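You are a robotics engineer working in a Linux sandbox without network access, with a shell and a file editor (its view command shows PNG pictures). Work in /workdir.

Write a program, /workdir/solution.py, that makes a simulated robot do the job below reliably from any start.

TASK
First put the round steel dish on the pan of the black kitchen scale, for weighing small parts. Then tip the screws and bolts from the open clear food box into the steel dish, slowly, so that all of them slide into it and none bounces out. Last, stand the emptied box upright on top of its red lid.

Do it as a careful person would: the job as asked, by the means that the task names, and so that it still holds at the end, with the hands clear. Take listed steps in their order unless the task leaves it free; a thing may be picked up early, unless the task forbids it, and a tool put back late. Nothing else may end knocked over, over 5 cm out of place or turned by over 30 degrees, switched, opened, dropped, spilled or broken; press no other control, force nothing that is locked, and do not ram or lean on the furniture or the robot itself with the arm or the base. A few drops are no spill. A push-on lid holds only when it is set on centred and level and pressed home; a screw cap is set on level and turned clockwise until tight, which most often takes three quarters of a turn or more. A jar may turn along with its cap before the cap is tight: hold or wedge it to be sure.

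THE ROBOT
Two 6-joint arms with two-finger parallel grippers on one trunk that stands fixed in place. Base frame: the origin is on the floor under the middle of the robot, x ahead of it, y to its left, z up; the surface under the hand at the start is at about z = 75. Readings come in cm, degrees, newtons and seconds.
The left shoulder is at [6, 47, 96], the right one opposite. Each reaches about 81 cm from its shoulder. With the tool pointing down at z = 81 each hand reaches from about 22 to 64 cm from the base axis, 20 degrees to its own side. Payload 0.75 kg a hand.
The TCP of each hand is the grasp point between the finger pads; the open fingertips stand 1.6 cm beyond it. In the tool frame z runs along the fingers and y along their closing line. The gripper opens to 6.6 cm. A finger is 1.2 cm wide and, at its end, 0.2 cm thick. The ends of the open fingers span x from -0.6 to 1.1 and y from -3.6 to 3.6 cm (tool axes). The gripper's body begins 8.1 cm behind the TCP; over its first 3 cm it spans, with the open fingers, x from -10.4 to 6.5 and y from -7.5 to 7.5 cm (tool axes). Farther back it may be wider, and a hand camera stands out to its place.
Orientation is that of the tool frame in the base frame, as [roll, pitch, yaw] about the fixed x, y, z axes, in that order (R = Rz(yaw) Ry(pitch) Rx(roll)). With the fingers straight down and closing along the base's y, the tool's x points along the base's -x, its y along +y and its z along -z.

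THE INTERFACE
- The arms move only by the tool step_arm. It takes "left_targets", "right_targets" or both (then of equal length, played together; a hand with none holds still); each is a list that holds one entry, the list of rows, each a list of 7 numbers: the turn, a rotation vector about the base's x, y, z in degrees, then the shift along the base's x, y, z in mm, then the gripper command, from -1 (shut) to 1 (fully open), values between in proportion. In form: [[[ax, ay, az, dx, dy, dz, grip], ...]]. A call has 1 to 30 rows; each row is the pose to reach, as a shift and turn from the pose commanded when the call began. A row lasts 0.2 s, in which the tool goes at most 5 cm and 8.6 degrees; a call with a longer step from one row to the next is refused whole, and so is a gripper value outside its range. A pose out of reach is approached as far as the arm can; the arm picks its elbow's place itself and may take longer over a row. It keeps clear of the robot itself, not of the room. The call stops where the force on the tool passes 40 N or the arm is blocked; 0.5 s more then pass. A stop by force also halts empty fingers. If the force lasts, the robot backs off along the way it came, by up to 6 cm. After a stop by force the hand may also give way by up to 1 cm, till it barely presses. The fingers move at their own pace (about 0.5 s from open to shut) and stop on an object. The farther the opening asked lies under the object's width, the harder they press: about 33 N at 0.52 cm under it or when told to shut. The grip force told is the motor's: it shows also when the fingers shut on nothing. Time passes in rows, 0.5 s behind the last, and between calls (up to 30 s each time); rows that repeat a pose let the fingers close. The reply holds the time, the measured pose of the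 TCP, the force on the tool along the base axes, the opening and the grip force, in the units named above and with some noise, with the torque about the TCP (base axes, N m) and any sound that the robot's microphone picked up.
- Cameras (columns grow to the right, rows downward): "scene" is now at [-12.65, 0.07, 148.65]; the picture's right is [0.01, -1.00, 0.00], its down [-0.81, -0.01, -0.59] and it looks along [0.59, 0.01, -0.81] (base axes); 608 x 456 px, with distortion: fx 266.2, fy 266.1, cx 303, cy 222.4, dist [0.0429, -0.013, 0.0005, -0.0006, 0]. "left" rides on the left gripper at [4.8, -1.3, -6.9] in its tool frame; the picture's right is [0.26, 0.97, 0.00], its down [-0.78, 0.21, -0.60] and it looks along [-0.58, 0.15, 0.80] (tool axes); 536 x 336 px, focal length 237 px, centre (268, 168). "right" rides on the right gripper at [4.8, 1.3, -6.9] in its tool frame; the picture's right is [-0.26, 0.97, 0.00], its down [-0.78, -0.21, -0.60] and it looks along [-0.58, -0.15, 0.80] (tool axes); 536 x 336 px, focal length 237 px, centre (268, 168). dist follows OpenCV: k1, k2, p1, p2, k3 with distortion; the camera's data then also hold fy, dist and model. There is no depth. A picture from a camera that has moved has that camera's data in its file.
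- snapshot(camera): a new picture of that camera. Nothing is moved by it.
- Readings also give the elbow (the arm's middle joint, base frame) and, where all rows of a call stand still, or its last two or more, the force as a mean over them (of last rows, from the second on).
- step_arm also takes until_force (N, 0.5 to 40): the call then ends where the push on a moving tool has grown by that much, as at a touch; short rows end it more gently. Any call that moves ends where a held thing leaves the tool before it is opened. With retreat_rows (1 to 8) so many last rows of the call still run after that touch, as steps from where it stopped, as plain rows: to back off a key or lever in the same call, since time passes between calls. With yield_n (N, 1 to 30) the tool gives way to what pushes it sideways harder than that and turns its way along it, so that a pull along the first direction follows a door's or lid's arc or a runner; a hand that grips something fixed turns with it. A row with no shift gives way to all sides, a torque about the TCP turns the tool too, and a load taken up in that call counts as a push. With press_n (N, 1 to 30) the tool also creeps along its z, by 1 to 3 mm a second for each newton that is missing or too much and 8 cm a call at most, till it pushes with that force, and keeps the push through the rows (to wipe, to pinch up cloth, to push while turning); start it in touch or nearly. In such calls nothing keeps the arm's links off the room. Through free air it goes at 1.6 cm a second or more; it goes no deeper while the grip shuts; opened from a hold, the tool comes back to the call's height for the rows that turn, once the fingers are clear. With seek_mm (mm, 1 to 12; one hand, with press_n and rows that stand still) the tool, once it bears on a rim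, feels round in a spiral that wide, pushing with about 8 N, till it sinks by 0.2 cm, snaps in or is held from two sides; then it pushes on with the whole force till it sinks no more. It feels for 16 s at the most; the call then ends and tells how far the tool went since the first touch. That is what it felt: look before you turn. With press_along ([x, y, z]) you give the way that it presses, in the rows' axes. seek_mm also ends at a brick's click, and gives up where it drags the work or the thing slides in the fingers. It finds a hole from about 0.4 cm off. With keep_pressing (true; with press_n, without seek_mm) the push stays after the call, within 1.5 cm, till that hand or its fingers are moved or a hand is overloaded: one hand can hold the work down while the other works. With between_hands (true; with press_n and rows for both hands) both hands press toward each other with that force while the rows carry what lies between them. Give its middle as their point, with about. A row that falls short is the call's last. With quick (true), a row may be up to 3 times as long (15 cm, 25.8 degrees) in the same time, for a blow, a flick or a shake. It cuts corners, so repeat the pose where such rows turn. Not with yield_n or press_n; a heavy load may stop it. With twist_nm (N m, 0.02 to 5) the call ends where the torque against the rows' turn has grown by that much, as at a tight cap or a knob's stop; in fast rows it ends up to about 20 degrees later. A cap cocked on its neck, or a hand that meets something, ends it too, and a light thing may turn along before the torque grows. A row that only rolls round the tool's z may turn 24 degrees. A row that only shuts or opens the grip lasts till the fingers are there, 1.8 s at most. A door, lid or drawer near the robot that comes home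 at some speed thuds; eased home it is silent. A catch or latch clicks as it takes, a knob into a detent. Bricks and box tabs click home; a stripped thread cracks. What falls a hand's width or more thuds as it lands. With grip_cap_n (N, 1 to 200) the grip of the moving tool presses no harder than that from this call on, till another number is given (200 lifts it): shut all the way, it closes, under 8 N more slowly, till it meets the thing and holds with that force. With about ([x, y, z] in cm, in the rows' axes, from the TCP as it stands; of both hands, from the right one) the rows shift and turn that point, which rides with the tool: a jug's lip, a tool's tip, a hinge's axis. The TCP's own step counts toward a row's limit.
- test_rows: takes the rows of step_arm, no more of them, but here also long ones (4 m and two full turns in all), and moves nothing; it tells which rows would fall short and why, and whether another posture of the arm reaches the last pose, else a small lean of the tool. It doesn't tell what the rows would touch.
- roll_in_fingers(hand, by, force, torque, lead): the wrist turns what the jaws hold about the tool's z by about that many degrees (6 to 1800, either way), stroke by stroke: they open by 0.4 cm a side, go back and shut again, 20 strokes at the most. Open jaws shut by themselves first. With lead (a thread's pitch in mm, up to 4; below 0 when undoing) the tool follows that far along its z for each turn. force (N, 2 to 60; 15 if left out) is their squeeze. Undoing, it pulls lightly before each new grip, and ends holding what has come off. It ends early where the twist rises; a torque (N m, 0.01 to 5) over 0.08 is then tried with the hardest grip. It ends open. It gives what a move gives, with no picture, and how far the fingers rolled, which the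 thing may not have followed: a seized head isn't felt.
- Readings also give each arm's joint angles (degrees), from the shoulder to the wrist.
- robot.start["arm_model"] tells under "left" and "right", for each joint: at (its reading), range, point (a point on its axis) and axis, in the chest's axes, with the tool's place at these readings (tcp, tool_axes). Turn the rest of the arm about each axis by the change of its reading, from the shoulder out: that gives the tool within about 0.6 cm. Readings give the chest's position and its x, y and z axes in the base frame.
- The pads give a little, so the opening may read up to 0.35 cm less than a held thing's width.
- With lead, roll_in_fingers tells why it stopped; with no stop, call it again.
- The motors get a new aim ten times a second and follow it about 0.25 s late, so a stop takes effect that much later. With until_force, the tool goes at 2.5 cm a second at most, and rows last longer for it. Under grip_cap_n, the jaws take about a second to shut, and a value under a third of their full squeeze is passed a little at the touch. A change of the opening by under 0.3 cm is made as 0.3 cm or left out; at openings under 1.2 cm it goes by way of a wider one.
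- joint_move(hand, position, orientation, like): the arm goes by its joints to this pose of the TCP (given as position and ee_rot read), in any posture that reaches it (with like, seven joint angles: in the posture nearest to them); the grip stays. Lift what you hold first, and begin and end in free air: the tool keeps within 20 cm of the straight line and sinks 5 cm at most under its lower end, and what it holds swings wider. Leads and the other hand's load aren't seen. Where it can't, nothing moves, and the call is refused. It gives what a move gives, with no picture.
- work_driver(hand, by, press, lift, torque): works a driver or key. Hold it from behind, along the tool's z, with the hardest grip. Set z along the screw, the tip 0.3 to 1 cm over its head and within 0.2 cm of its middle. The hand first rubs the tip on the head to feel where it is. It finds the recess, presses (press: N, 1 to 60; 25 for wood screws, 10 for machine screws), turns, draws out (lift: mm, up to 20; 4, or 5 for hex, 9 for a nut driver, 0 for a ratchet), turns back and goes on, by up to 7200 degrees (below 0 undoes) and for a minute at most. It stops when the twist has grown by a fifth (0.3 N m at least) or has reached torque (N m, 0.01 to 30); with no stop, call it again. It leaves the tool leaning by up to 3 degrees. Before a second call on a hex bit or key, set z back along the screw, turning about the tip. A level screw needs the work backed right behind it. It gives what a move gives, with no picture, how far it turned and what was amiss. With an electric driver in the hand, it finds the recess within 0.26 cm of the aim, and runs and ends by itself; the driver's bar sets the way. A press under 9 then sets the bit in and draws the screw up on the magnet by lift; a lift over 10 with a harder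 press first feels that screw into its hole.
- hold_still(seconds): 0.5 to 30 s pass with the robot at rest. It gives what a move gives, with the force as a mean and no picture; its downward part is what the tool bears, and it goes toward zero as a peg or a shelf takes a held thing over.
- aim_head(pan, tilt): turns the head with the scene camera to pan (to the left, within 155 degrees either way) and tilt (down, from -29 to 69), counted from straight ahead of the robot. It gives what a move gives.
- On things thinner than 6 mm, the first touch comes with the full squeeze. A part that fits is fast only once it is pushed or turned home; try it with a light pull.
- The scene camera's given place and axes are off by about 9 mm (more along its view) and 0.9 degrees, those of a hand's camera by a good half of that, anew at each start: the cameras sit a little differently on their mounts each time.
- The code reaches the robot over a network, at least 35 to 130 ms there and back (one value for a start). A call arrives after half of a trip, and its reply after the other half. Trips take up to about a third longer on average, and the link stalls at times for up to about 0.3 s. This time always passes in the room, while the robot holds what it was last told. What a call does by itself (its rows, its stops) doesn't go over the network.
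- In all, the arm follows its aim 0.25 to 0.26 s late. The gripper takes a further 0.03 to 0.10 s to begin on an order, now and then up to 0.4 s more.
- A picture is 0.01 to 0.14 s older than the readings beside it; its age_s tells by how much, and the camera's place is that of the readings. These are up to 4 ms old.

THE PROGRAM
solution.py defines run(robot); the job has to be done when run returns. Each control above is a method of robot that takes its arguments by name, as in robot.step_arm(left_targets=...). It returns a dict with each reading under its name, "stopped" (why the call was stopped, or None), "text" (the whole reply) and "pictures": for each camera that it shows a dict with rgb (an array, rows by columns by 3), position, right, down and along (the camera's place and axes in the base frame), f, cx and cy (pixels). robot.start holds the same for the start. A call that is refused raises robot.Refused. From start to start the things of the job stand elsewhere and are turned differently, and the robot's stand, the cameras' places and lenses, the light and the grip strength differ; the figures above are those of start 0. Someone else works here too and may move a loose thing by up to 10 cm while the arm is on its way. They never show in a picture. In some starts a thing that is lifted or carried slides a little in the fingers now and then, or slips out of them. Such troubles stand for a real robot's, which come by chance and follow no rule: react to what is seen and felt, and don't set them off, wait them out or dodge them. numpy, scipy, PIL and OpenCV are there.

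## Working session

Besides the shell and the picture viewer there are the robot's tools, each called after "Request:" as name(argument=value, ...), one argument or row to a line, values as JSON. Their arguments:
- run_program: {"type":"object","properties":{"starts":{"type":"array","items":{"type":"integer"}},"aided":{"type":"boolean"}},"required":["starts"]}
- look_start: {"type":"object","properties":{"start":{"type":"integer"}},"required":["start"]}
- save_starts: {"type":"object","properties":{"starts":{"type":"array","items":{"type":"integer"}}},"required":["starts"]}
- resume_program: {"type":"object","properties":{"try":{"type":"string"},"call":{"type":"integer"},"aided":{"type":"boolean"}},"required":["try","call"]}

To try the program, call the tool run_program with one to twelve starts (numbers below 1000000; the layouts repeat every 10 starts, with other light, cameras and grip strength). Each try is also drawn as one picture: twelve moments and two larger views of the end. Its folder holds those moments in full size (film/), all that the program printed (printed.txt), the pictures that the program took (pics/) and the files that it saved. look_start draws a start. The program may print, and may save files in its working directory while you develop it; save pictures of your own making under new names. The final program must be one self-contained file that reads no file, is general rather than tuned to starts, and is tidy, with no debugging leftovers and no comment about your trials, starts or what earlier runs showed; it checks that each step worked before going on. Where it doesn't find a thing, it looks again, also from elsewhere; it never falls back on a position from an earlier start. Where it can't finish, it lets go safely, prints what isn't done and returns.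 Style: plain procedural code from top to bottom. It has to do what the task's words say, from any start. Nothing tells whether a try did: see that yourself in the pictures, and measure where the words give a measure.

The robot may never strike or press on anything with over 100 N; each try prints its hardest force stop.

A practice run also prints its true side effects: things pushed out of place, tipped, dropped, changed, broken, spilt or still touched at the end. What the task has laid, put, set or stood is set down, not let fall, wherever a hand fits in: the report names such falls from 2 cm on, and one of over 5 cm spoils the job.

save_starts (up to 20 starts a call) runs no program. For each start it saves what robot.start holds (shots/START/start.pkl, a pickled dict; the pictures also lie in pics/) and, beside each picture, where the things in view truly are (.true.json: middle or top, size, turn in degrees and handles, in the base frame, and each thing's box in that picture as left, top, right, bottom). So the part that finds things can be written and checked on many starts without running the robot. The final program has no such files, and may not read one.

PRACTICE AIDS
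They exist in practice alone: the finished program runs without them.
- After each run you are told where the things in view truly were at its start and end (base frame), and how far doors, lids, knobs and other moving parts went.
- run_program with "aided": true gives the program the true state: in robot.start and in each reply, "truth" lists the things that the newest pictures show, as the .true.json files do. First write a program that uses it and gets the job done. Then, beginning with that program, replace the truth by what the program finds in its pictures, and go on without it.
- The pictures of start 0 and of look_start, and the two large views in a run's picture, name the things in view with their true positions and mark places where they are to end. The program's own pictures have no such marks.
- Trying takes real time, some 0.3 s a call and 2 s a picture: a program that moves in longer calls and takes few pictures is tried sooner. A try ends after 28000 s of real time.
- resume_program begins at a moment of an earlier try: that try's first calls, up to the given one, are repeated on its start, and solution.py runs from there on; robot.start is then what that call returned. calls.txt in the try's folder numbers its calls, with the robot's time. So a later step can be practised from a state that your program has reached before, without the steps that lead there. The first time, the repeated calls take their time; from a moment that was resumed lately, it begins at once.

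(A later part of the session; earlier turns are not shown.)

Request:
run_program(
  starts=[1,2,3,4,5,6],
  aided=true,
)

```text
start 1: the program ran to its end; ended at 86 s after 43 calls; force stops 0; side effects: none; picture: runs/005_start1/film.png
truly, at the start (base frame, cm): steel parts dish middle [33.8, -27.7, 77.1], turned 20.0 degrees; kitchen scale pan top [41.8, -1.0, 76.8], turned -90.0 degrees; food box middle [38.0, 18.0, 78.0], turned 0.0 degrees; steel bolt middle [38.3, 19.2, 75.6], turned -90.0 degrees; nylon wing screw middle [41.0, 18.0, 75.7], turned -90.0 degrees; nylon wing screw middle [32.6, 17.1, 75.7], turned -90.0 degrees; lid middle [57.0, 19.9, 76.3], turned -90.0 degrees; kitchen scale tare button middle [31.4, -6.5, 76.9], slid to -0.0 (shut 0.0, open 0.2); pliers middle [55.8, -21.7, 75.8], turned -118.0 degrees; kitchen scale middle [40.0, -1.0, 75.9], turned -90.0 degrees; foam repair panel middle [55.0, -43.5, 75.8], turned -76.0 degrees
truly, at the end (base frame, cm): steel parts dish middle [41.9, -0.5, 78.9], turned 28.0 degrees; kitchen scale pan top [41.8, -1.0, 76.8], turned -90.0 degrees; food box middle [57.4, 19.7, 80.1], turned -95.0 degrees; steel bolt middle [46.2, 1.0, 78.5], turned -71.0 degrees; brass bolt middle [41.8, -2.1, 78.5], turned -56.0 degrees; nylon wing screw middle [43.1, 2.7, 78.5], turned -59.0 degrees; nylon wing screw middle [41.6, 5.2, 78.5], turned -90.0 degrees; lid middle [57.0, 19.9, 76.3], turned -90.0 degrees; kitchen scale tare button middle [31.4, -6.5, 76.9], slid to -0.0 (shut 0.0, open 0.2); cross screwdriver middle [65.5, 55.6, 75.7], turned 120.0 degrees; kitchen scale middle [40.0, -1.0, 75.9], turned -90.0 degrees; pliers middle [55.8, -21.7, 75.8], turned -118.0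 degrees; compartment box lid middle [75.0, 56.8, 78.0], turned to 181.0 degrees (shut 0.0, open 181.0); zip bag middle [65.6, 59.5, 75.7]; servo lead hank middle [83.9, 49.9, 76.4], turned -107.0 degrees; foam repair panel middle [55.0, -43.5, 75.8], turned -76.0 degrees
truly, parts that move: kitchen scale tare button slides from 0 (shut) to 2 (open) mm: -0 at the start, -0 to -0 on the way, -0 at the end; servo tester knob turns from -120 (shut) to 120 (open) degrees: -120 at the start, -120 to -120 on the way, -120 at the end; compartment box lid turns from 0 (shut) to 181 (open) degrees: 181 at the start, 181 to 181 on the way, 181 at the end
INHAND [-4.9  6.2  2.3] worlderr [5.6 0.2 4.7]
 left t 72.4 pos [22.77 -9.31 93.66] lag [ 0.19  0.54 -0.18] [0.8 1.4 0.1] F [-10.1, 23.9, -4.9] open 0.46 32.8 []
   INHAND [-0.   6.5  4.4] worlderr [-0.5 -2.5 -0.1]
 left t 75.9 pos [37.18 22.94 90.39] lag [-0.34  0.07 -0.48] [1.3 2.5 0.1] F [12.5, -11.5, -1.4] open 0.46 33.1 []
   INHAND [-0.1  6.6  4.6] worlderr [-1.7 -1.6 -1.3]
 left t 79.5 pos [54.99 27.35 86.31] lag [-4.42 -1.08  0.85] [ 3.7  2.5 14.5] F [-23.0, 6.8, -1.8] open 0.46 32.8 ['left hand out of reach, approached as far as the arm can: row 1 (row 1: joint 6 at its end (1 is at the shoulder); short by 1.1 cm and 4.0 degrees)']
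   TRUE food box ([53.7, 19.9, 84.4], -96.0, 1, [81.2, 87.6])
   TRUE lid ([57.0, 19.9, 76.3], -90.0, 3, [75.0, 77.7])
[17.8, 40.9, 0.0, 66.2, 11.2, 73.6, -175.1]
   INHAND [0.1 7.1 3.3] worlderr [-2.1  0.5  0.2]
 left t 80.4 pos [58.21 27.44 84.45] lag [-4.5  -0.99  0.99] [ 3.7  2.6 14.6] F [-27.1, 8.0, -1.3] open 0.46 32.7 []
   TRUE food box ([56.9, 20.0, 82.5], -96.0, 1, [79.3, 85.8])
 left t 81.2 pos [58.42 27.4  83.94] lag [-4.39 -0.93  0.98] [ 3.8  2.7 14.6] F [-26.6, 7.4, -0.5] open 0.46 33.5 []
   TRUE food box ([57.1, 20.0, 82.0], -96.0, 1, [78.8, 85.3])
STOP stopped in row 5 (left hand): the force on the tool changed by as much as was asked; the commanded pose now lies on the row's line, as far along as the tool got
 left t 82.8 pos [58.71 27.34 83.61] lag [0. 0. 0.] [0. 0. 0.] F [14.2, -4.3, -1.2] open 0.46 32.9 ["stopped in row 5 (left hand): the force on the tool changed by as much as was asked; the commanded pose now lies on the row's line, as far along as the tool got"]
   TRUE food box ([57.4, 20.0, 81.7], -96.0, 1, [78.5, 84.9])
   TRUE lid ([57.0, 19.9, 76.3], -90.0, 3, [75.0, 77.7])
grip left t 84.3 pos [58.53 27.4  83.5 ] lag [-0.18  0.06 -0.11] [ 0.1  0.4 -0.1] F [15.6, -4.9, -0.9] open 2.26 0.0 []
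   TRUE food box ([57.4, 19.7, 80.1], -95.0, 5, [76.2, 84.0])
   TRUE lid ([57.0, 19.9, 76.3], -90.0, 3, [75.0, 77.7])
 left t 85.7 pos [58.43 27.37 90.08] lag [-0.28  0.03 -1.53] [ 0.6  2.2 -0.1] F [-4.9, 1.1, -9.3] open 2.26 0.1 []
   TRUE food box ([57.4, 19.7, 80.1], -95.0, 5, [76.2, 84.0])
   TRUE lid ([57.0, 19.9, 76.3], -90.0, 3, [75.0, 77.7])
   TRUE steel parts dish ([41.9, -0.5, 78.9], 28.0, 0, [76.8, 81.0])
   SCREWS [('steel', [46.2, 1.0, 78.5]), ('nylon', [43.1, 2.7, 78.5]), ('nylon', [41.6, 5.2, 78.5])]

RESULT H 3 screws [(4.6, 78.5), (3.4, 78.5), (5.7, 78.5)] box [ 0.4 -0.2  3.8] 5 -95.0

start 2: the program ran to its end; ended at 86 s after 43 calls; force stops 0; side effects: none; picture: runs/005_start2/film.png
truly, at the start (base frame, cm): steel parts dish middle [35.2, -29.0, 77.1], turned 86.0 degrees; kitchen scale pan top [36.8, 4.0, 76.8], turned -90.0 degrees; food box middle [33.0, 23.0, 78.0], turned 0.0 degrees; steel bolt middle [33.3, 24.2, 75.6], turned -90.0 degrees; brass bolt middle [30.2, 24.2, 75.6], turned -90.0 degrees; nylon wing screw middle [36.0, 23.0, 75.7], turned -90.0 degrees; nylon wing screw middle [27.6, 22.1, 75.7], turned -90.0 degrees; lid middle [52.0, 24.9, 76.3], turned -90.0 degrees; kitchen scale middle [35.0, 4.0, 75.9], turned -90.0 degrees; kitchen scale tare button middle [26.4, -1.5, 76.9], slid to -0.0 (shut 0.0, open 0.2); pliers middle [50.8, -16.7, 75.8], turned -118.0 degrees; foam repair panel middle [50.0, -38.5, 75.8], turned -76.0 degrees
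truly, at the end (base frame, cm): steel parts dish middle [37.0, 4.4, 78.9], turned 105.0 degrees; kitchen scale pan top [36.8, 4.0, 76.8], turned -90.0 degrees; food box middle [52.0, 24.5, 80.1], turned -90.0 degrees; steel bolt middle [39.3, 5.7, 78.5], turned -111.0 degrees; brass bolt middle [34.9, 1.5, 78.5], turned 131.0 degrees; nylon wing screw middle [40.0, 2.9, 78.5], turned 42.0 degrees; nylon wing screw middle [36.7, -0.8, 78.5], turned 95.0 degrees; lid middle [52.0, 24.9, 76.3], turned -90.0 degrees; cross screwdriver middle [60.5, 60.6, 75.7], turned 120.0 degrees; pliers middle [50.8, -16.7, 75.8], turned -118.0 degrees; kitchen scale tare button middle [26.4, -1.5, 76.9], slid to -0.0 (shut 0.0, open 0.2); foam repair panel middle [50.0, -38.5, 75.8], turned -76.0 degrees; kitchen scale middle [35.0, 4.0, 75.9], turned -90.0 degrees; zip bag middle [60.6, 64.5, 75.7]; compartment box lid middle [70.0, 61.8, 78.0], turned to 181.0 degrees (shut 0.0, open 181.0); servo lead hank middle [78.9, 54.9, 76.4], turned -107.0 degrees
truly, parts that move: kitchen scale tare button slides from 0 (shut) to 2 (open) mm: -0 at the start, -0 to -0 on the way, -0 at the end; servo tester knob turns from -120 (shut) to 120 (open) degrees: -120 at the start, -120 to -120 on the way, -120 at the end; compartment box lid turns from 0 (shut) to 181 (open) degrees: 181 at the start, 181 to 181 on the way, 181 at the end
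el', [39.3, 5.7, 78.5]), ('brass', [34.9, 1.5, 78.5]), ('nylon', [40.0, 2.9, 78.5]), ('nylon', [36.7, -0.8, 78.5])]
   INHAND [0.2 6.8 3.5] worlderr [-0.1  0.3  0.5]
 left t 71.5 pos [23.59 -4.73 99.97] lag [ 0.18  0.15 -0.36] [0.4 1.1 0.4] F [-6.8, 15.1, -5.4] open 0.32 33.1 []
   INHAND [0.4 7.4 3.2] worlderr [-0.   0.3  0.2]
 left t 74.7 pos [37.21 22.63 90.12] lag [-0.27 -0.01 -0.87] [1.  2.4 0.3] F [13.3, -11.0, -2.9] open 0.32 33.4 []
   INHAND [0.4 7.1 3.6] worlderr [-0.3  0.2 -0.1]
 left t 78.7 pos [51.87 32.93 85.97] lag [-0.51  0.01 -0.24] [ 1.1  1.8 -0. ] F [-18.0, 3.7, 2.1] open 0.32 33.0 []
   TRUE food box ([51.6, 25.3, 83.9], -90.0, 3, [80.5, 87.3])
   TRUE lid ([52.0, 24.9, 76.3], -90.0, 3, [75.0, 77.7])
[12.3, 30.5, 0.0, 85.8, 13.1, 62.7, -175.0]
   INHAND [-0.1  7.1  3.6] worlderr [-0.3  0.3 -0.1]
 left t 79.7 pos [52.26 32.73 84.06] lag [-0.52  0.21 -0.15] [1.1 1.8 0.2] F [-17.8, 3.7, 1.4] open 0.32 33.0 []
   TRUE food box ([52.0, 25.2, 82.0], -90.0, 4, [78.6, 85.4])
 left t 80.5 pos [52.31 32.47 83.56] lag [-0.47  0.25 -0.15] [1.1 1.8 0.1] F [-15.8, 4.7, 1.6] open 0.32 32.6 []
   TRUE food box ([52.0, 24.9, 81.5], -90.0, 3, [78.1, 84.9])
STOP stopped in row 7 (left hand): the force on the tool changed by as much as was asked; the commanded pose now lies on the row's line, as far along as the tool got
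 left t 82.5 pos [52.61 32.24 82.74] lag [0. 0. 0.] [0. 0. 0.] F [0.8, -1.0, -2.2] open 0.32 33.4 ["stopped in row 7 (left hand): the force on the tool changed by as much as was asked; the commanded pose now lies on the row's line, as far along as the tool got"]
   TRUE food box ([52.3, 24.6, 80.7], -90.0, 3, [77.4, 84.0])
   TRUE lid ([52.0, 24.9, 76.3], -90.0, 3, [75.0, 77.7])
grip left t 84.1 pos [52.46 32.31 82.75] lag [-0.15  0.07  0.01] [ 0.2  0.4 -0. ] F [-1.4, -0.3, -2.6] open 2.31 0.1 []
   TRUE food box ([52.0, 24.5, 80.1], -90.0, 4, [76.5, 83.7])
   TRUE lid ([52.0, 24.9, 76.3], -90.0, 3, [75.0, 77.7])
 left t 85.5 pos [52.13 32.34 89.48] lag [-0.48  0.1  -1.26] [ 0.4  2.  -0.1] F [-2.5, 0.9, -9.0] open 2.31 0.0 []
   TRUE food box ([52.0, 24.5, 80.1], -90.0, 4, [76.5, 83.7])
   TRUE lid ([52.0, 24.9, 76.3], -90.0, 3, [75.0, 77.7])
   TRUE steel parts dish ([37.0, 4.4, 78.9], 105.0, 0, [76.8, 81.0])
   SCREWS [('steel', [39.3, 5.7, 78.5]), ('brass', [34.9, 1.5, 78.5]), ('nylon', [40.0, 2.9, 78.5]), ('nylon', [36.7, -0.8, 78.5])]

RESULT H 5 screws [(2.6, 78.5), (3.6, 78.5), (3.4, 78.5), (5.2, 78.5)] box [ 0.  -0.4  3.8] 4 -90.0

start 3: the program ran to its end; ended at 84 s after 43 calls; force stops 0; side effects: none; picture: runs/005_start3/film.png
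truly, at the start (base frame, cm): steel parts dish middle [25.6, -19.9, 77.1], turned -93.0 degrees; kitchen scale pan top [36.8, 9.0, 76.8], turned -90.0 degrees; food box middle [33.0, 28.0, 78.0], turned 0.0 degrees; steel bolt middle [33.3, 29.2, 75.6], turned -90.0 degrees; nylon wing screw middle [36.0, 28.0, 75.7], turned -90.0 degrees; nylon wing screw middle [27.6, 27.1, 75.7], turned -90.0 degrees; lid middle [52.0, 29.9, 76.3], turned -90.0 degrees; kitchen scale tare button middle [26.4, 3.5, 76.9], slid to -0.0 (shut 0.0, open 0.2); kitchen scale middle [35.0, 9.0, 75.9], turned -90.0 degrees; pliers middle [50.8, -11.7, 75.8], turned -118.0 degrees; foam repair panel middle [50.0, -33.5, 75.8], turned -76.0 degrees
truly, at the end (base frame, cm): steel parts dish middle [37.0, 9.1, 78.9], turned -87.0 degrees; kitchen scale pan top [36.8, 9.0, 76.8], turned -90.0 degrees; food box middle [52.4, 29.1, 80.2], turned -85.0 degrees; steel bolt middle [41.4, 9.1, 78.7], turned 89.0 degrees; nylon wing screw middle [40.6, 9.1, 78.5], turned -151.0 degrees; nylon wing screw middle [40.9, 10.9, 78.5], turned 21.0 degrees; lid middle [52.2, 29.9, 76.3], turned -91.0 degrees; cross screwdriver middle [60.5, 65.6, 75.7], turned 120.0 degrees; foam repair panel middle [50.0, -33.5, 75.8], turned -76.0 degrees; pliers middle [50.8, -11.7, 75.8], turned -118.0 degrees; kitchen scale middle [35.0, 9.0, 75.9], turned -90.0 degrees; kitchen scale tare button middle [26.4, 3.5, 76.9], slid to -0.0 (shut 0.0, open 0.2); zip bag middle [60.6, 69.5, 75.7]; compartment box lid middle [70.0, 66.8, 78.0], turned to 181.0 degrees (shut 0.0, open 181.0); water bowl middle [90.5, 32.5, 77.9], turned -90.0 degrees; cell checker middle [67.5, -20.5, 76.8], turned -103.0 degrees
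truly, parts that move: kitchen scale tare button slides from 0 (shut) to 2 (open) mm: -0 at the start, -0 to -0 on the way, -0 at the end; servo tester knob turns from -120 (shut) to 120 (open) degrees: -120 at the start, -120 to -120 on the way, -120 at the end; compartment box lid turns from 0 (shut) to 181 (open) degrees: 181 at the start, 181 to 181 on the way, 181 at the end
, -5.1] open 0.28 25.6 []
   INHAND [0.3 6.8 2.6] worlderr [0.1 0.  0.9]
 left t 73.0 pos [37.43 22.5  89.83] lag [-0.49  0.09 -1.12] [1.5 2.5 0.3] F [12.5, -10.4, -2.5] open 0.28 25.9 []
   INHAND [0.4 7.  2.7] worlderr [-0.  -0.2  0.7]
 left t 76.9 pos [50.54 36.3  86.22] lag [-2.75 -2.18  0.57] [ 2.8  1.6 10.9] F [-16.8, 2.0, -1.4] open 0.28 26.0 ['left hand out of reach, approached as far as the arm can: row 1 (row 1: joint 6 at its end (1 is at the shoulder); short by 1.7 cm and 6.0 degrees)']
   TRUE food box ([51.5, 28.7, 85.2], -85.0, 3, [81.7, 88.7])
   TRUE lid ([52.0, 29.9, 76.3], -90.0, 3, [75.0, 77.7])
[8.8, 27.0, 0.0, 91.3, 12.3, 61.4, -174.8]
   INHAND [0.7 7.3 2.4] worlderr [ 0.1 -0.2  1.1]
 left t 77.7 pos [50.65 36.76 85.3 ] lag [-3.14 -2.92  1.65] [ 3.3  2.4 10.9] F [-13.8, 2.3, 1.3] open 0.28 26.0 ['left hand out of reach, approached as far as the arm can: row 1 (row 1: joint 6 at its end (1 is at the shoulder); short by 1.4 cm and 1.0 degrees)']
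   TRUE food box ([51.6, 29.2, 84.3], -84.0, 3, [80.8, 87.8])
 left t 78.5 pos [51.06 37.32 84.83] lag [-3.13 -3.06  1.68] [ 3.4  2.2 11.2] F [-15.4, 1.4, 0.0] open 0.28 25.7 []
   TRUE food box ([52.0, 29.8, 83.8], -84.0, 3, [80.3, 87.2])
STOP stopped in row 8 (left hand): the force on the tool changed by as much as was asked; the commanded pose now lies on the row's line, as far along as the tool got
 left t 80.6 pos [51.42 37.42 83.85] lag [0. 0. 0.] [0. 0. 0.] F [-1.4, -0.5, -2.9] open 0.28 25.8 ["stopped in row 8 (left hand): the force on the tool changed by as much as was asked; the commanded pose now lies on the row's line, as far along as the tool got"]
   TRUE food box ([52.4, 29.9, 82.7], -84.0, 2, [79.4, 86.1])
   TRUE lid ([52.0, 29.9, 76.3], -90.0, 3, [75.0, 77.7])
grip left t 82.2 pos [51.28 37.36 83.88] lag [-0.14 -0.06  0.03] [-0.1  0.5  0. ] F [-7.1, 0.8, -2.7] open 2.3 0.1 []
   TRUE food box ([52.4, 29.1, 80.2], -85.0, 3, [76.6, 83.7])
   TRUE lid ([52.2, 29.9, 76.3], -91.0, 3, [75.0, 77.7])
 left t 83.5 pos [51.07 37.28 90.67] lag [-0.35 -0.14 -1.18] [-0.4  1.9 -0.8] F [-1.2, -1.4, -7.8] open 2.3 0.0 []
   TRUE food box ([52.4, 29.1, 80.2], -85.0, 3, [76.6, 83.7])
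   TRUE lid ([52.2, 29.9, 76.3], -91.0, 3, [75.0, 77.7])
   TRUE steel parts dish ([37.0, 9.1, 78.9], -87.0, 0, [76.8, 81.0])
   SCREWS [('steel', [41.4, 9.1, 78.7]), ('nylon', [40.6, 9.1, 78.5]), ('nylon', [40.9, 10.9, 78.5])]

RESULT H 1 screws [(4.4, 78.7), (3.6, 78.5), (4.3, 78.5)] box [ 0.2 -0.8  3.9] 3 -85.0

start 4: the program ran to its end; ended at 88 s after 47 calls; force stops 0; side effects: none; picture: runs/005_start4/film.png
truly, at the start (base frame, cm): steel parts dish middle [37.8, -21.3, 77.1], turned -121.0 degrees; kitchen scale pan top [41.8, -1.0, 76.8], turned -90.0 degrees; food box middle [38.0, 18.0, 78.0], turned 0.0 degrees; steel bolt middle [38.3, 19.2, 75.6], turned -90.0 degrees; nylon wing screw middle [41.0, 18.0, 75.7], turned -90.0 degrees; nylon wing screw middle [32.6, 17.1, 75.7], turned -90.0 degrees; lid middle [57.0, 19.9, 76.3], turned -90.0 degrees; kitchen scale tare button middle [31.4, -6.5, 76.9], slid to -0.0 (shut 0.0, open 0.2); kitchen scale middle [40.0, -1.0, 75.9], turned -90.0 degrees; pliers middle [55.8, -21.7, 75.8], turned -118.0 degrees
truly, at the end (base frame, cm): steel parts dish middle [42.1, -0.6, 78.9], turned -109.0 degrees; kitchen scale pan top [41.8, -1.0, 76.8], turned -90.0 degrees; food box middle [57.0, 19.3, 80.0], turned -91.0 degrees; steel bolt middle [43.7, -3.3, 78.5], turned 112.0 degrees; nylon wing screw middle [42.0, 4.8, 78.5], turned -105.0 degrees; nylon wing screw middle [43.3, -5.0, 78.5], turned 60.0 degrees; lid middle [57.0, 19.9, 76.3], turned -90.0 degrees; cross screwdriver middle [65.5, 55.6, 75.7], turned 120.0 degrees; kitchen scale tare button middle [31.4, -6.5, 76.9], slid to -0.0 (shut 0.0, open 0.2); kitchen scale middle [40.0, -1.0, 75.9], turned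 -90.0 degrees; pliers middle [55.8, -21.7, 75.8], turned -118.0 degrees; zip bag middle [65.6, 59.5, 75.7]; compartment box lid middle [75.0, 56.8, 78.0], turned to 181.0 degrees (shut 0.0, open 181.0); servo lead hank middle [83.9, 49.9, 76.4], turned -107.0 degrees; foam repair panel middle [55.0, -43.5, 75.8], turned -76.0 degrees; water bowl middle [95.5, 22.5, 77.9], turned -90.0 degrees
truly, parts that move: kitchen scale tare button slides from 0 (shut) to 2 (open) mm: -0 at the start, -0 to -0 on the way, -0 at the end; servo tester knob turns from -120 (shut) to 120 (open) degrees: -120 at the start, -120 to -120 on the way, -120 at the end; compartment box lid turns from 0 (shut) to 181 (open) degrees: 181 at the start, 181 to 181 on the way, 181 at the end
), ('nylon', [43.3, -5.0, 78.5])]
   INHAND [1.7 7.6 2.8] worlderr [-1.2  0.7 -1.1]
 left t 73.3 pos [ 30.13  -9.39 100.6 ] lag [0.66 1.07 0.94] [-6.   6.3  0.4] F [-2.4, 4.5, 1.2] open 0.23 32.9 ['left hand out of reach, approached as far as the arm can: row 22 (row 22: the arm is stretched; short by 0.8 cm and 4.0 degrees)']
   INHAND [1.3 7.3 1.6] worlderr [-0.1  1.8  1. ]
 left t 76.9 pos [37.98 23.72 90.87] lag [0.26 0.99 0.22] [-0.2 10.9  0.5] F [14.4, -9.4, -1.8] open 0.23 33.1 []
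   INHAND [0.8 7.4 1.7] worlderr [0.4 0.9 1.4]
 left t 81.1 pos [56.8  27.89 83.63] lag [-0.09  1.25 -1.09] [9.3 7.4 0.1] F [25.0, -8.5, -4.2] open 0.23 33.0 []
   TRUE food box ([57.3, 20.4, 82.9], -89.0, 2, [79.5, 86.2])
   TRUE lid ([57.0, 19.9, 76.3], -90.0, 3, [75.0, 77.7])
[16.7, 44.9, 0.0, 64.2, 11.4, 70.1, -167.8]
   INHAND [0.6 7.2 2.1] worlderr [0.7 0.2 1. ]
 left t 81.8 pos [56.72 27.51 82.68] lag [ 0.13  1.37 -0.04] [8.8 6.2 0.5] F [16.3, -4.4, -0.6] open 0.23 32.9 []
   TRUE food box ([57.3, 20.0, 82.0], -89.0, 2, [78.6, 85.3])
 left t 82.6 pos [56.39 27.45 82.09] lag [ 0.1   1.41 -0.13] [8.8 6.4 0.5] F [16.4, -4.8, -0.7] open 0.23 33.0 []
   TRUE food box ([57.0, 19.9, 81.4], -89.0, 2, [78.0, 84.7])
STOP stopped in row 11 (left hand): the force on the tool changed by as much as was asked; the commanded pose now lies on the row's line, as far along as the tool got
 left t 85.5 pos [56.58 27.28 81.62] lag [0. 0. 0.] [0. 0. 0.] F [-3.1, 1.0, -1.1] open 0.23 33.0 ["stopped in row 11 (left hand): the force on the tool changed by as much as was asked; the commanded pose now lies on the row's line, as far along as the tool got"]
   TRUE food box ([57.1, 19.7, 81.0], -89.0, 2, [77.7, 84.3])
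   TRUE lid ([57.0, 19.9, 76.3], -90.0, 3, [75.0, 77.7])
grip left t 87.1 pos [56.5  27.28 81.61] lag [-0.08  0.   -0.01] [ 0.1  0.3 -0.1] F [-1.8, 1.1, -0.8] open 2.33 0.0 []
   TRUE food box ([57.0, 19.3, 80.0], -91.0, 2, [76.7, 83.3])
   TRUE lid ([57.0, 19.9, 76.3], -90.0, 3, [75.0, 77.7])
 left t 88.4 pos [56.28 27.18 87.88] lag [-0.3  -0.1  -1.74] [ 0.3  2.4 -0.1] F [-1.4, 0.0, -8.5] open 2.33 0.1 []
   TRUE food box ([57.0, 19.3, 80.0], -91.0, 2, [76.7, 83.3])
   TRUE lid ([57.0, 19.9, 76.3], -90.0, 3, [75.0, 77.7])
   TRUE steel parts dish ([42.1, -0.6, 78.9], -109.0, 0, [76.8, 81.0])
   SCREWS [('steel', [43.7, -3.3, 78.5]), ('nylon', [42.0, 4.8, 78.5]), ('nylon', [43.3, -5.0, 78.5])]

RESULT H 3 screws [(3.1, 78.5), (5.4, 78.5), (4.6, 78.5)] box [ 0.  -0.6  3.7] 2 -91.0

start 5: the program ran to its end; ended at 87 s after 43 calls; force stops 0; side effects: none; picture: runs/005_start5/film.png
truly, at the start (base frame, cm): steel parts dish middle [32.2, -20.5, 77.1], turned -62.0 degrees; kitchen scale pan top [36.8, 4.0, 76.8], turned -90.0 degrees; food box middle [33.0, 23.0, 78.0], turned 0.0 degrees; steel bolt middle [33.3, 24.2, 75.6], turned -90.0 degrees; brass bolt middle [30.2, 24.2, 75.6], turned -90.0 degrees; nylon wing screw middle [36.0, 23.0, 75.7], turned -90.0 degrees; nylon wing screw middle [27.6, 22.1, 75.7], turned -90.0 degrees; lid middle [52.0, 24.9, 76.3], turned -90.0 degrees; kitchen scale middle [35.0, 4.0, 75.9], turned -90.0 degrees; kitchen scale tare button middle [26.4, -1.5, 76.9], slid to -0.0 (shut 0.0, open 0.2); pliers middle [50.8, -16.7, 75.8], turned -118.0 degrees
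truly, at the end (base frame, cm): steel parts dish middle [37.0, 4.5, 78.9], turned -52.0 degrees; kitchen scale pan top [36.8, 4.0, 76.8], turned -90.0 degrees; food box middle [52.0, 24.6, 80.1], turned -90.0 degrees; steel bolt middle [45.9, 13.3, 75.3], turned 121.0 degrees; brass bolt middle [40.3, 6.7, 78.5], turned 81.0 degrees; nylon wing screw middle [41.6, 1.2, 78.5], turned -35.0 degrees; nylon wing screw middle [39.9, 3.8, 78.5], turned -108.0 degrees; lid middle [52.0, 24.9, 76.3], turned -90.0 degrees; cross screwdriver middle [60.5, 60.6, 75.7], turned 120.0 degrees; kitchen scale tare button middle [26.4, -1.5, 76.9], slid to -0.0 (shut 0.0, open 0.2); pliers middle [50.8, -16.7, 75.8], turned -118.0 degrees; foam repair panel middle [50.0, -38.5, 75.8], turned -76.0 degrees; kitchen scale middle [35.0, 4.0, 75.9], turned -90.0 degrees; zip bag middle [60.6, 64.5, 75.7]; compartment box lid middle [70.0, 61.8, 78.0], turned to 181.0 degrees (shut 0.0, open 181.0); servo lead hank middle [78.9, 54.9, 76.4], turned -107.0 degrees
truly, parts that move: kitchen scale tare button slides from 0 (shut) to 2 (open) mm: -0 at the start, -0 to -0 on the way, -0 at the end; servo tester knob turns from -120 (shut) to 120 (open) degrees: -120 at the start, -120 to -120 on the way, -120 at the end; compartment box lid turns from 0 (shut) to 181 (open) degrees: 181 at the start, 181 to 181 on the way, 181 at the end
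-0.3  0.   0.1]
 left t 72.8 pos [ 23.77  -3.96 100.36] lag [ 0.09  0.42 -0.18] [0.3 1.5 0.1] F [-9.6, 22.4, -9.2] open 0.35 24.0 []
   INHAND [0.6 7.  3.3] worlderr [-0.1  0.2  0.1]
 left t 76.0 pos [37.77 22.82 90.35] lag [-0.04  0.12 -0.63] [1.4 2.8 0.3] F [13.3, -11.3, -1.5] open 0.35 24.7 []
   INHAND [0.6 7.  3.6] worlderr [ 0.   0.2 -0.1]
 left t 79.8 pos [51.64 32.62 86.14] lag [-0.95  0.07  0.3 ] [2.8 2.5 0.9] F [-19.7, 2.8, -1.1] open 0.35 23.9 ['left hand out of reach, approached as far as the arm can: row 1 (row 1: joint 6 at its end (1 is at the shoulder); short by 0.5 cm and 2.0 degrees)']
   TRUE food box ([51.7, 25.0, 83.9], -90.0, 3, [80.5, 87.3])
   TRUE lid ([52.0, 24.9, 76.3], -90.0, 3, [75.0, 77.7])
[13.1, 30.9, 0.0, 84.7, 11.9, 64.4, -175.4]
   INHAND [0.6 7.1 3.6] worlderr [ 0.1  0.  -0.1]
 left t 80.6 pos [51.97 32.52 84.29] lag [-0.92  0.07  0.45] [2.9 2.5 1. ] F [-10.9, 2.6, 2.6] open 0.35 23.7 []
   TRUE food box ([52.0, 24.9, 82.0], -90.0, 3, [78.6, 85.5])
 left t 81.5 pos [52.05 32.43 83.7 ] lag [-0.84 -0.02  0.36] [3.2 2.5 0.9] F [-8.3, 2.9, 3.1] open 0.35 23.8 []
   TRUE food box ([52.1, 24.8, 81.4], -90.0, 3, [77.9, 84.9])
STOP stopped in row 10 (left hand): the force on the tool changed by as much as was asked; the commanded pose now lies on the row's line, as far along as the tool got
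 left t 84.0 pos [52.31 32.31 82.6 ] lag [0. 0. 0.] [0. 0. 0.] F [-7.4, 0.7, -0.5] open 0.35 23.6 ["stopped in row 10 (left hand): the force on the tool changed by as much as was asked; the commanded pose now lies on the row's line, as far along as the tool got"]
   TRUE food box ([52.4, 24.7, 80.4], -89.0, 2, [77.0, 83.7])
   TRUE lid ([52.1, 24.9, 76.5], -90.0, 5, [74.8, 78.1])
grip left t 85.6 pos [52.22 32.38 82.59] lag [-0.09  0.07 -0.01] [ 0.2  0.3 -0. ] F [-0.4, -0.6, -1.0] open 2.34 0.0 []
   TRUE food box ([52.0, 24.6, 80.1], -90.0, 4, [76.5, 83.7])
   TRUE lid ([52.0, 24.9, 76.3], -90.0, 3, [75.0, 77.7])
 left t 87.0 pos [51.89 32.56 89.07] lag [-0.42  0.25 -1.53] [ 0.1  2.  -0.8] F [-3.0, -0.5, -9.4] open 2.34 0.2 []
   TRUE food box ([52.0, 24.6, 80.1], -90.0, 4, [76.5, 83.7])
   TRUE lid ([52.0, 24.9, 76.3], -90.0, 3, [75.0, 77.7])
   TRUE steel parts dish ([37.0, 4.5, 78.9], -52.0, 0, [76.8, 81.0])
   SCREWS [('steel', [45.9, 13.3, 75.3]), ('brass', [40.3, 6.7, 78.5]), ('nylon', [41.6, 1.2, 78.5]), ('nylon', [39.9, 3.8, 78.5])]

RESULT H 5 screws [(12.5, 75.3), (4.0, 78.5), (5.7, 78.5), (3.0, 78.5)] box [ 0.  -0.3  3.8] 4 -90.0

start 6: the program ran to its end; ended at 86 s after 43 calls; force stops 0; side effects: none; picture: runs/005_start6/film.png
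truly, at the start (base frame, cm): steel parts dish middle [33.6, -28.5, 77.1], turned 33.0 degrees; kitchen scale pan top [41.8, -1.0, 76.8], turned -90.0 degrees; food box middle [38.0, 18.0, 78.0], turned 0.0 degrees; steel bolt middle [38.3, 19.2, 75.6], turned -90.0 degrees; brass bolt middle [35.2, 19.2, 75.6], turned -90.0 degrees; nylon wing screw middle [41.0, 18.0, 75.7], turned -90.0 degrees; nylon wing screw middle [32.6, 17.1, 75.7], turned -90.0 degrees; lid middle [57.0, 19.9, 76.3], turned -90.0 degrees; kitchen scale middle [40.0, -1.0, 75.9], turned -90.0 degrees; kitchen scale tare button middle [31.4, -6.5, 76.9], slid to -0.0 (shut 0.0, open 0.2); pliers middle [55.8, -21.7, 75.8], turned -118.0 degrees
truly, at the end (base frame, cm): steel parts dish middle [42.0, -0.5, 78.9], turned 36.0 degrees; kitchen scale pan top [41.8, -1.0, 76.8], turned -90.0 degrees; food box middle [57.4, 19.7, 80.1], turned -89.0 degrees; steel bolt middle [45.3, -2.0, 78.5], turned 32.0 degrees; brass bolt middle [42.7, -0.2, 78.5], turned 136.0 degrees; nylon wing screw middle [37.0, 1.7, 79.4], turned 62.0 degrees; nylon wing screw middle [43.4, 2.6, 78.5], turned -123.0 degrees; lid middle [57.0, 19.9, 76.3], turned -90.0 degrees; cross screwdriver middle [65.5, 55.6, 75.7], turned 120.0 degrees; kitchen scale tare button middle [31.4, -6.5, 76.9], slid to -0.0 (shut 0.0, open 0.2); kitchen scale middle [40.0, -1.0, 75.9], turned -90.0 degrees; pliers middle [55.8, -21.7, 75.8], turned -118.0 degrees; zip bag middle [65.6, 59.5, 75.7]; compartment box lid middle [75.0, 56.8, 78.0], turned to 181.0 degrees (shut 0.0, open 181.0); servo lead hank middle [83.9, 49.9, 76.4], turned -107.0 degrees; foam repair panel middle [55.0, -43.5, 75.8], turned -76.0 degrees
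truly, parts that move: kitchen scale tare button slides from 0 (shut) to 2 (open) mm: -0 at the start, -0 to -0 on the way, -0 at the end; servo tester knob turns from -120 (shut) to 120 (open) degrees: -120 at the start, -120 to -120 on the way, -120 at the end; compartment box lid turns from 0 (shut) to 181 (open) degrees: 181 at the start, 181 to 181 on the way, 181 at the end
 [1.5 8.3 3.3] worlderr [-1.8  0.2 -1.8]
 left t 71.6 pos [30.51 -8.97 98.37] lag [0.4  0.44 0.33] [-2.6  3.3  0.1] F [0.4, -1.5, 2.8] open 0.29 32.7 ['left hand out of reach, approached as far as the arm can: row 23 (row 23: the arm is stretched; short by 0.7 cm and 4.0 degrees)']
   INHAND [0.  7.  2.9] worlderr [-0.3  0.6 -0. ]
 left t 75.2 pos [37.88 23.27 90.32] lag [-0.05  0.56 -0.29] [0.4 6.3 0.2] F [12.8, -10.5, -2.8] open 0.29 32.0 []
   INHAND [-0.1  7.4  2.4] worlderr [0.5 0.5 0.6]
 left t 78.9 pos [56.92 27.57 83.8 ] lag [-0.31  0.54 -1.38] [4.8 5.2 0. ] F [21.2, -6.2, -4.8] open 0.29 32.7 []
   TRUE food box ([57.5, 19.9, 82.1], -89.0, 1, [78.9, 85.3])
   TRUE lid ([57.0, 19.9, 76.3], -90.0, 3, [75.0, 77.7])
[16.9, 44.6, 0.0, 64.5, 11.7, 69.3, -163.2]
   INHAND [0.1 7.2 3.1] worlderr [ 0.8 -0.1 -0.1]
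 left t 79.7 pos [56.46 27.66 82.22] lag [-0.27  0.63 -0.96] [4.6 4.7 0. ] F [19.7, -6.2, -0.9] open 0.29 33.0 []
   TRUE food box ([57.1, 20.0, 80.6], -89.0, 2, [77.4, 83.8])
 left t 80.4 pos [56.49 27.63 82.21] lag [-0.14  0.7  -0.47] [4.4 4.2 0.2] F [18.5, -4.5, 1.6] open 0.29 33.0 []
   TRUE food box ([57.1, 19.9, 80.6], -89.0, 2, [77.5, 83.8])
STOP stopped in row 10 (left hand): the force on the tool changed by as much as was asked; the commanded pose now lies on the row's line, as far along as the tool got
 left t 83.0 pos [56.77 27.52 81.86] lag [0. 0. 0.] [0. 0. 0.] F [-3.2, 0.8, 0.1] open 0.29 32.4 ["stopped in row 10 (left hand): the force on the tool changed by as much as was asked; the commanded pose now lies on the row's line, as far along as the tool got"]
   TRUE food box ([57.4, 19.8, 80.4], -89.0, 3, [77.0, 83.7])
   TRUE lid ([57.0, 19.9, 76.3], -90.0, 3, [75.0, 77.7])
grip left t 84.6 pos [56.53 27.56 81.85] lag [-0.24  0.04 -0.01] [ 0.1  0.8 -0.1] F [-11.2, 3.6, -1.3] open 2.27 0.0 []
   TRUE food box ([57.4, 19.7, 80.1], -89.0, 4, [76.5, 83.7])
   TRUE lid ([57.0, 19.9, 76.3], -90.0, 3, [75.0, 77.7])
 left t 86.0 pos [56.45 27.55 88.13] lag [-0.32  0.03 -1.73] [ 0.5  2.6 -0. ] F [0.6, 0.1, -8.1] open 2.27 0.1 []
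   TRUE food box ([57.4, 19.7, 80.1], -89.0, 4, [76.5, 83.7])
   TRUE lid ([57.0, 19.9, 76.3], -90.0, 3, [75.0, 77.7])
   TRUE steel parts dish ([42.0, -0.5, 78.9], 36.0, 0, [76.8, 81.0])
   SCREWS [('steel', [45.3, -2.0, 78.5]), ('brass', [42.7, -0.2, 78.5]), ('nylon', [37.0, 1.7, 79.4]), ('nylon', [43.4, 2.6, 78.5])]

RESULT H 1 screws [(3.6, 78.5), (0.8, 78.5), (5.5, 79.4), (3.4, 78.5)] box [ 0.4 -0.2  3.8] 4 -89.0
```

```bash
cd /workdir; grep -H 'RESULT\|MOVED\|LOST\|Error' runs/00[5-9]*/printed.txt runs/01*/printed.txt | cut -c1-220; grep -H STOP runs/00[5-9]*/printed.txt runs/01*/printed.txt | grep -v 'as much as was asked' | cut -c1-250
```

```text
runs/005_start1/printed.txt:RESULT H 3 screws [(4.6, 78.5), (3.4, 78.5), (5.7, 78.5)] box [ 0.4 -0.2  3.8] 5 -95.0
runs/005_start2/printed.txt:RESULT H 5 screws [(2.6, 78.5), (3.6, 78.5), (3.4, 78.5), (5.2, 78.5)] box [ 0.  -0.4  3.8] 4 -90.0
runs/005_start3/printed.txt:RESULT H 1 screws [(4.4, 78.7), (3.6, 78.5), (4.3, 78.5)] box [ 0.2 -0.8  3.9] 3 -85.0
runs/005_start4/printed.txt:MOVED dish
runs/005_start4/printed.txt:MOVED dish
runs/005_start4/printed.txt:RESULT H 3 screws [(3.1, 78.5), (5.4, 78.5), (4.6, 78.5)] box [ 0.  -0.6  3.7] 2 -91.0
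runs/005_start5/printed.txt:RESULT H 5 screws [(12.5, 75.3), (4.0, 78.5), (5.7, 78.5), (3.0, 78.5)] box [ 0.  -0.3  3.8] 4 -90.0
runs/005_start6/printed.txt:RESULT H 1 screws [(3.6, 78.5), (0.8, 78.5), (5.5, 79.4), (3.4, 78.5)] box [ 0.4 -0.2  3.8] 4 -89.0grep: runs/01*/printed.txt: No such file or directory
grep: runs/01*/printed.txt: No such file or directory
```

```bash
cd /workdir; for s in 1 2 3 4 5 6; do echo == $s; grep 'INHAND' runs/005_start$s/printed.txt | sed 's/INHAND//; s/worlderr/w/' | tr -d '\n' | tr -s ' '; echo; grep '^grip' runs/005_start$s/printed.txt | sed 's/.*open/open/' | tr '\n' ' '; echo;  grep 'TRUE steel' runs/005_start$s/printed.txt | sed 's/.*dish//' | head -9 | sed 's/, \[[^]]*\])/)/' | tr -d '\n'; echo; done; grep -v '^ left\|^ right\|dish\|^grip' runs/005_start1/printed.txt | head -26 | sed 's/SCREWS.*//' | cut -c1-120
```

```text
== 1
 [2.2 7.2 3.4] w [0. 0. 0.] [0.7 6.1 5.4] w [-0.6 -1.4 -2.2] [0.1 6.6 4.6] w [-0.4 -2.4 -0.4] [-2.1 6.5 2.7] w [ 1.3 -2.5 3.4] [-4.9 6.2 2.3] w [5.6 0.2 4.7] [-0. 6.5 4.4] w [-0.5 -2.5 -0.1] [-0.1 6.6 4.6] w [-1.7 -1.6 -1.3] [0.1 7.1 3.3] w [-2.1 0.5 0.2]
open 0.24 33.3 [] open 2.34 0.0 [] open 0.53 32.6 [] open 2.26 0.0 [] 
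 ([33.8, -27.7, 77.1], 20.0, 0) ([33.8, -27.7, 77.1], 20.0, 0) ([32.9, -27.7, 77.4], 27.0, 4) ([32.1, -27.8, 82.4], 27.0, 2) ([41.6, -0.9, 81.9], 27.0, 4) ([41.8, -0.7, 80.9], 28.0, 4) ([41.8, -0.7, 79.2], 28.0, 5) ([41.9, -0.6, 78.9], 28.0, 0) ([41.9, -0.6, 78.9], 28.0, 0)
== 2
 [0.2 7.4 3.5] w [0. 0. 0.] [0.4 7.3 3.5] w [-0.1 0.1 -0. ] [0.3 7.5 3.3] w [0.1 0.2 0.2] [0.3 7. 3.4] w [-0.3 0.1 0.3] [0.2 6.8 3.5] w [-0.1 0.3 0.5] [0.4 7.4 3.2] w [-0. 0.3 0.2] [0.4 7.1 3.6] w [-0.3 0.2 -0.1] [-0.1 7.1 3.6] w [-0.3 0.3 -0.1]
open 0.32 33.3 [] open 2.31 0.1 [] open 0.32 33.1 [] open 2.31 0.1 [] 
 ([35.2, -29.0, 77.1], 86.0, 0) ([35.2, -29.0, 77.1], 86.0, 0) ([32.8, -28.6, 77.5], 106.0, 6) ([32.4, -28.9, 82.7], 106.0, 4) ([37.0, 4.0, 82.3], 105.0, 7) ([36.9, 4.3, 81.0], 105.0, 7) ([36.8, 4.3, 79.4], 105.0, 7) ([37.0, 4.4, 78.9], 105.0, 0) ([37.0, 4.4, 78.9], 105.0, 0)
== 3
 [0.6 6.9 3.4] w [0. 0. 0.] [0.4 6.7 3.6] w [-0.2 -0.2 -0.2] [0.3 6.8 2.7] w [ 0.1 -0.1 0.8] [-0.3 6.9 2.3] w [1. 0.2 1. ] [-0.7 6.9 2.2] w [1.7 0.5 0.1] [0.3 6.8 2.6] w [0.1 0. 0.9] [0.4 7. 2.7] w [-0. -0.2 0.7] [0.7 7.3 2.4] w [ 0.1 -0.2 1.1]
open 0.39 26.2 [] open 2.3 0.1 [] open 0.34 26.7 [] open 2.3 0.1 [] 
 ([25.6, -19.9, 77.1], -93.0, 0) ([25.6, -19.9, 77.1], -93.0, 0) ([24.9, -19.6, 77.6], -87.0, 4) ([24.4, -20.2, 82.5], -87.0, 2) ([37.1, 8.8, 82.5], -87.0, 4) ([37.1, 9.1, 81.2], -87.0, 4) ([36.9, 9.0, 80.7], -87.0, 3) ([37.0, 9.1, 78.9], -87.0, 0) ([37.0, 9.1, 78.9], -87.0, 0)
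== 4
 [0. 7.3 3.2] w [0. 0. 0.] [0.3 7.5 3.1] w [0.2 0.3 0.1] [0.7 7.3 2.1] w [-0.1 0.9 0.9] [1.1 7.2 2.6] w [-0.4 1.1 -0.1] [1.7 7.6 2.8] w [-1.2 0.7 -1.1] [1.3 7.3 1.6] w [-0.1 1.8 1. ] [0.8 7.4 1.7] w [0.4 0.9 1.4] [0.6 7.2 2.1] w [0.7 0.2 1. ]
open 0.37 33.0 [] open 2.27 0.1 [] open 0.31 32.4 [] open 2.33 0.0 [] 
 ([38.1, -22.1, 77.1], -121.0, 0) ([40.0, -27.0, 77.1], -120.0, 0) ([40.0, -27.0, 77.1], -120.0, 0) ([40.0, -27.0, 77.1], -120.0, 0) ([38.7, -26.9, 77.4], -109.0, 4) ([38.2, -27.0, 82.2], -109.0, 2) ([41.9, -0.7, 82.1], -109.0, 4) ([41.9, -0.7, 80.8], -109.0, 5) ([41.9, -0.7, 79.3], -109.0, 5)
== 5
 [0.4 7.1 3.5] w [0. 0. 0.] [0.5 7.1 3.5] w [-0. 0. -0.] [0.5 6.9 3.4] w [-0.2 0.1 0.1] [0.5 6.9 3.5] w [-0.3 0. 0.1] [0.6 7. 3.6] w [-0.3 0. 0.1] [0.6 7. 3.3] w [-0.1 0.2 0.1] [0.6 7. 3.6] w [ 0. 0.2 -0.1] [0.6 7.1 3.6] w [ 0.1 0. -0.1]
open 0.24 24.4 [] open 2.34 0.0 [] open 0.35 23.9 [] open 2.34 0.0 [] 
 ([32.2, -20.5, 77.1], -62.0, 0) ([32.2, -20.5, 77.1], -62.0, 0) ([31.2, -20.3, 77.5], -53.0, 5) ([30.9, -20.4, 82.5], -53.0, 3) ([36.8, 3.9, 82.5], -53.0, 5) ([36.9, 4.2, 80.9], -53.0, 5) ([36.9, 4.3, 79.3], -52.0, 5) ([37.0, 4.5, 78.9], -52.0, 0) ([37.0, 4.5, 78.9], -52.0, 0)
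== 6
 [-0.7 7.1 3.1] w [0. 0. 0.] [-0.5 7.2 2.9] w [0.2 0.2 0.1] [-0.1 7. 3.5] w [-0.4 0.4 -0.5] [0.6 7.4 4. ] w [-1. 0.4 -1.2] [1.5 8.3 3.3] w [-1.8 0.2 -1.8] [0. 7. 2.9] w [-0.3 0.6 -0. ] [-0.1 7.4 2.4] w [0.5 0.5 0.6] [0.1 7.2 3.1] w [ 0.8 -0.1 -0.1]
open 0.4 33.2 [] open 2.34 0.0 [] open 0.32 33.3 [] open 2.27 0.0 [] 
 ([33.6, -28.5, 77.1], 33.0, 0) ([33.6, -28.5, 77.1], 33.0, 0) ([32.8, -28.2, 77.4], 39.0, 3) ([32.0, -28.4, 82.4], 39.0, 2) ([42.2, -1.1, 82.0], 36.0, 3) ([42.1, -0.8, 80.7], 36.0, 3) ([42.1, -0.7, 79.2], 36.0, 4) ([42.0, -0.5, 78.9], 36.0, 0) ([42.0, -0.5, 78.9], 36.0, 0)
STOP stopped in row 13 (right hand): the force on the tool changed by as much as was asked; the commanded pose now lies 
   TRUE food box ([38.0, 18.0, 78.0], 0.0, 0, [75.0, 81.1])
   TRUE food box ([38.0, 18.0, 78.0], 0.0, 0, [75.0, 81.1])
   TRUE food box ([38.4, 20.4, 78.1], 17.0, 1, [75.0, 81.2])
   INHAND [2.2 7.2 3.4] worlderr [0. 0. 0.]
   TRUE food box ([37.6, 19.3, 85.1], 7.0, 8, [80.8, 89.4])
   INHAND [0.7 6.1 5.4] worlderr [-0.6 -1.4 -2.2]
   TRUE food box ([33.8, -9.9, 91.6], 2.0, 30, [84.4, 98.9])
   INHAND [0.1 6.6 4.6] worlderr [-0.4 -2.4 -0.4]
   TRUE food box ([36.9, -8.5, 95.8], -24.0, 73, [86.2, 105.4])
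   INHAND [-2.1  6.5  2.7] worlderr [ 1.3 -2.5  3.4]
70 77 err [-0.6 -0.1 -0.9] 0.46 0   
75 82 err [-0.6 -0.3 -1.7] 0.46 0   
80 87 err [-0.7 -0.3 -1.1] 0.46 0   
85 92 err [-0.6 -0.2 -0.6] 0.46 0   
90 97 err [-0.7 -0.3 -0.5] 0.46 0   
95 101 err [-0.4 -0.4  0.2] 0.46 0   
100 106 err [-0.2 -0.3 -0. ] 0.46 0   
105 111 err [-0.5 -0.5  0.1] 0.46 0   
110 116 err [-0.4 -0.5  0.1] 0.46 0   
115 121 err [-0.4 -0.5 -0.1] 0.46 0   
120 126 err [-0.3 -0.5  0.1] 0.46 0   
   INHAND [-4.9  6.2  2.3] worlderr [5.6 0.2 4.7]
   INHAND [-0.   6.5  4.4] worlderr [-0.5 -2.5 -0.1]
   INHAND [-0.1  6.6  4.6] worlderr [-1.7 -1.6 -1.3]
   TRUE food box ([53.7, 19.9, 84.4], -96.0, 1, [81.2, 87.6])
```

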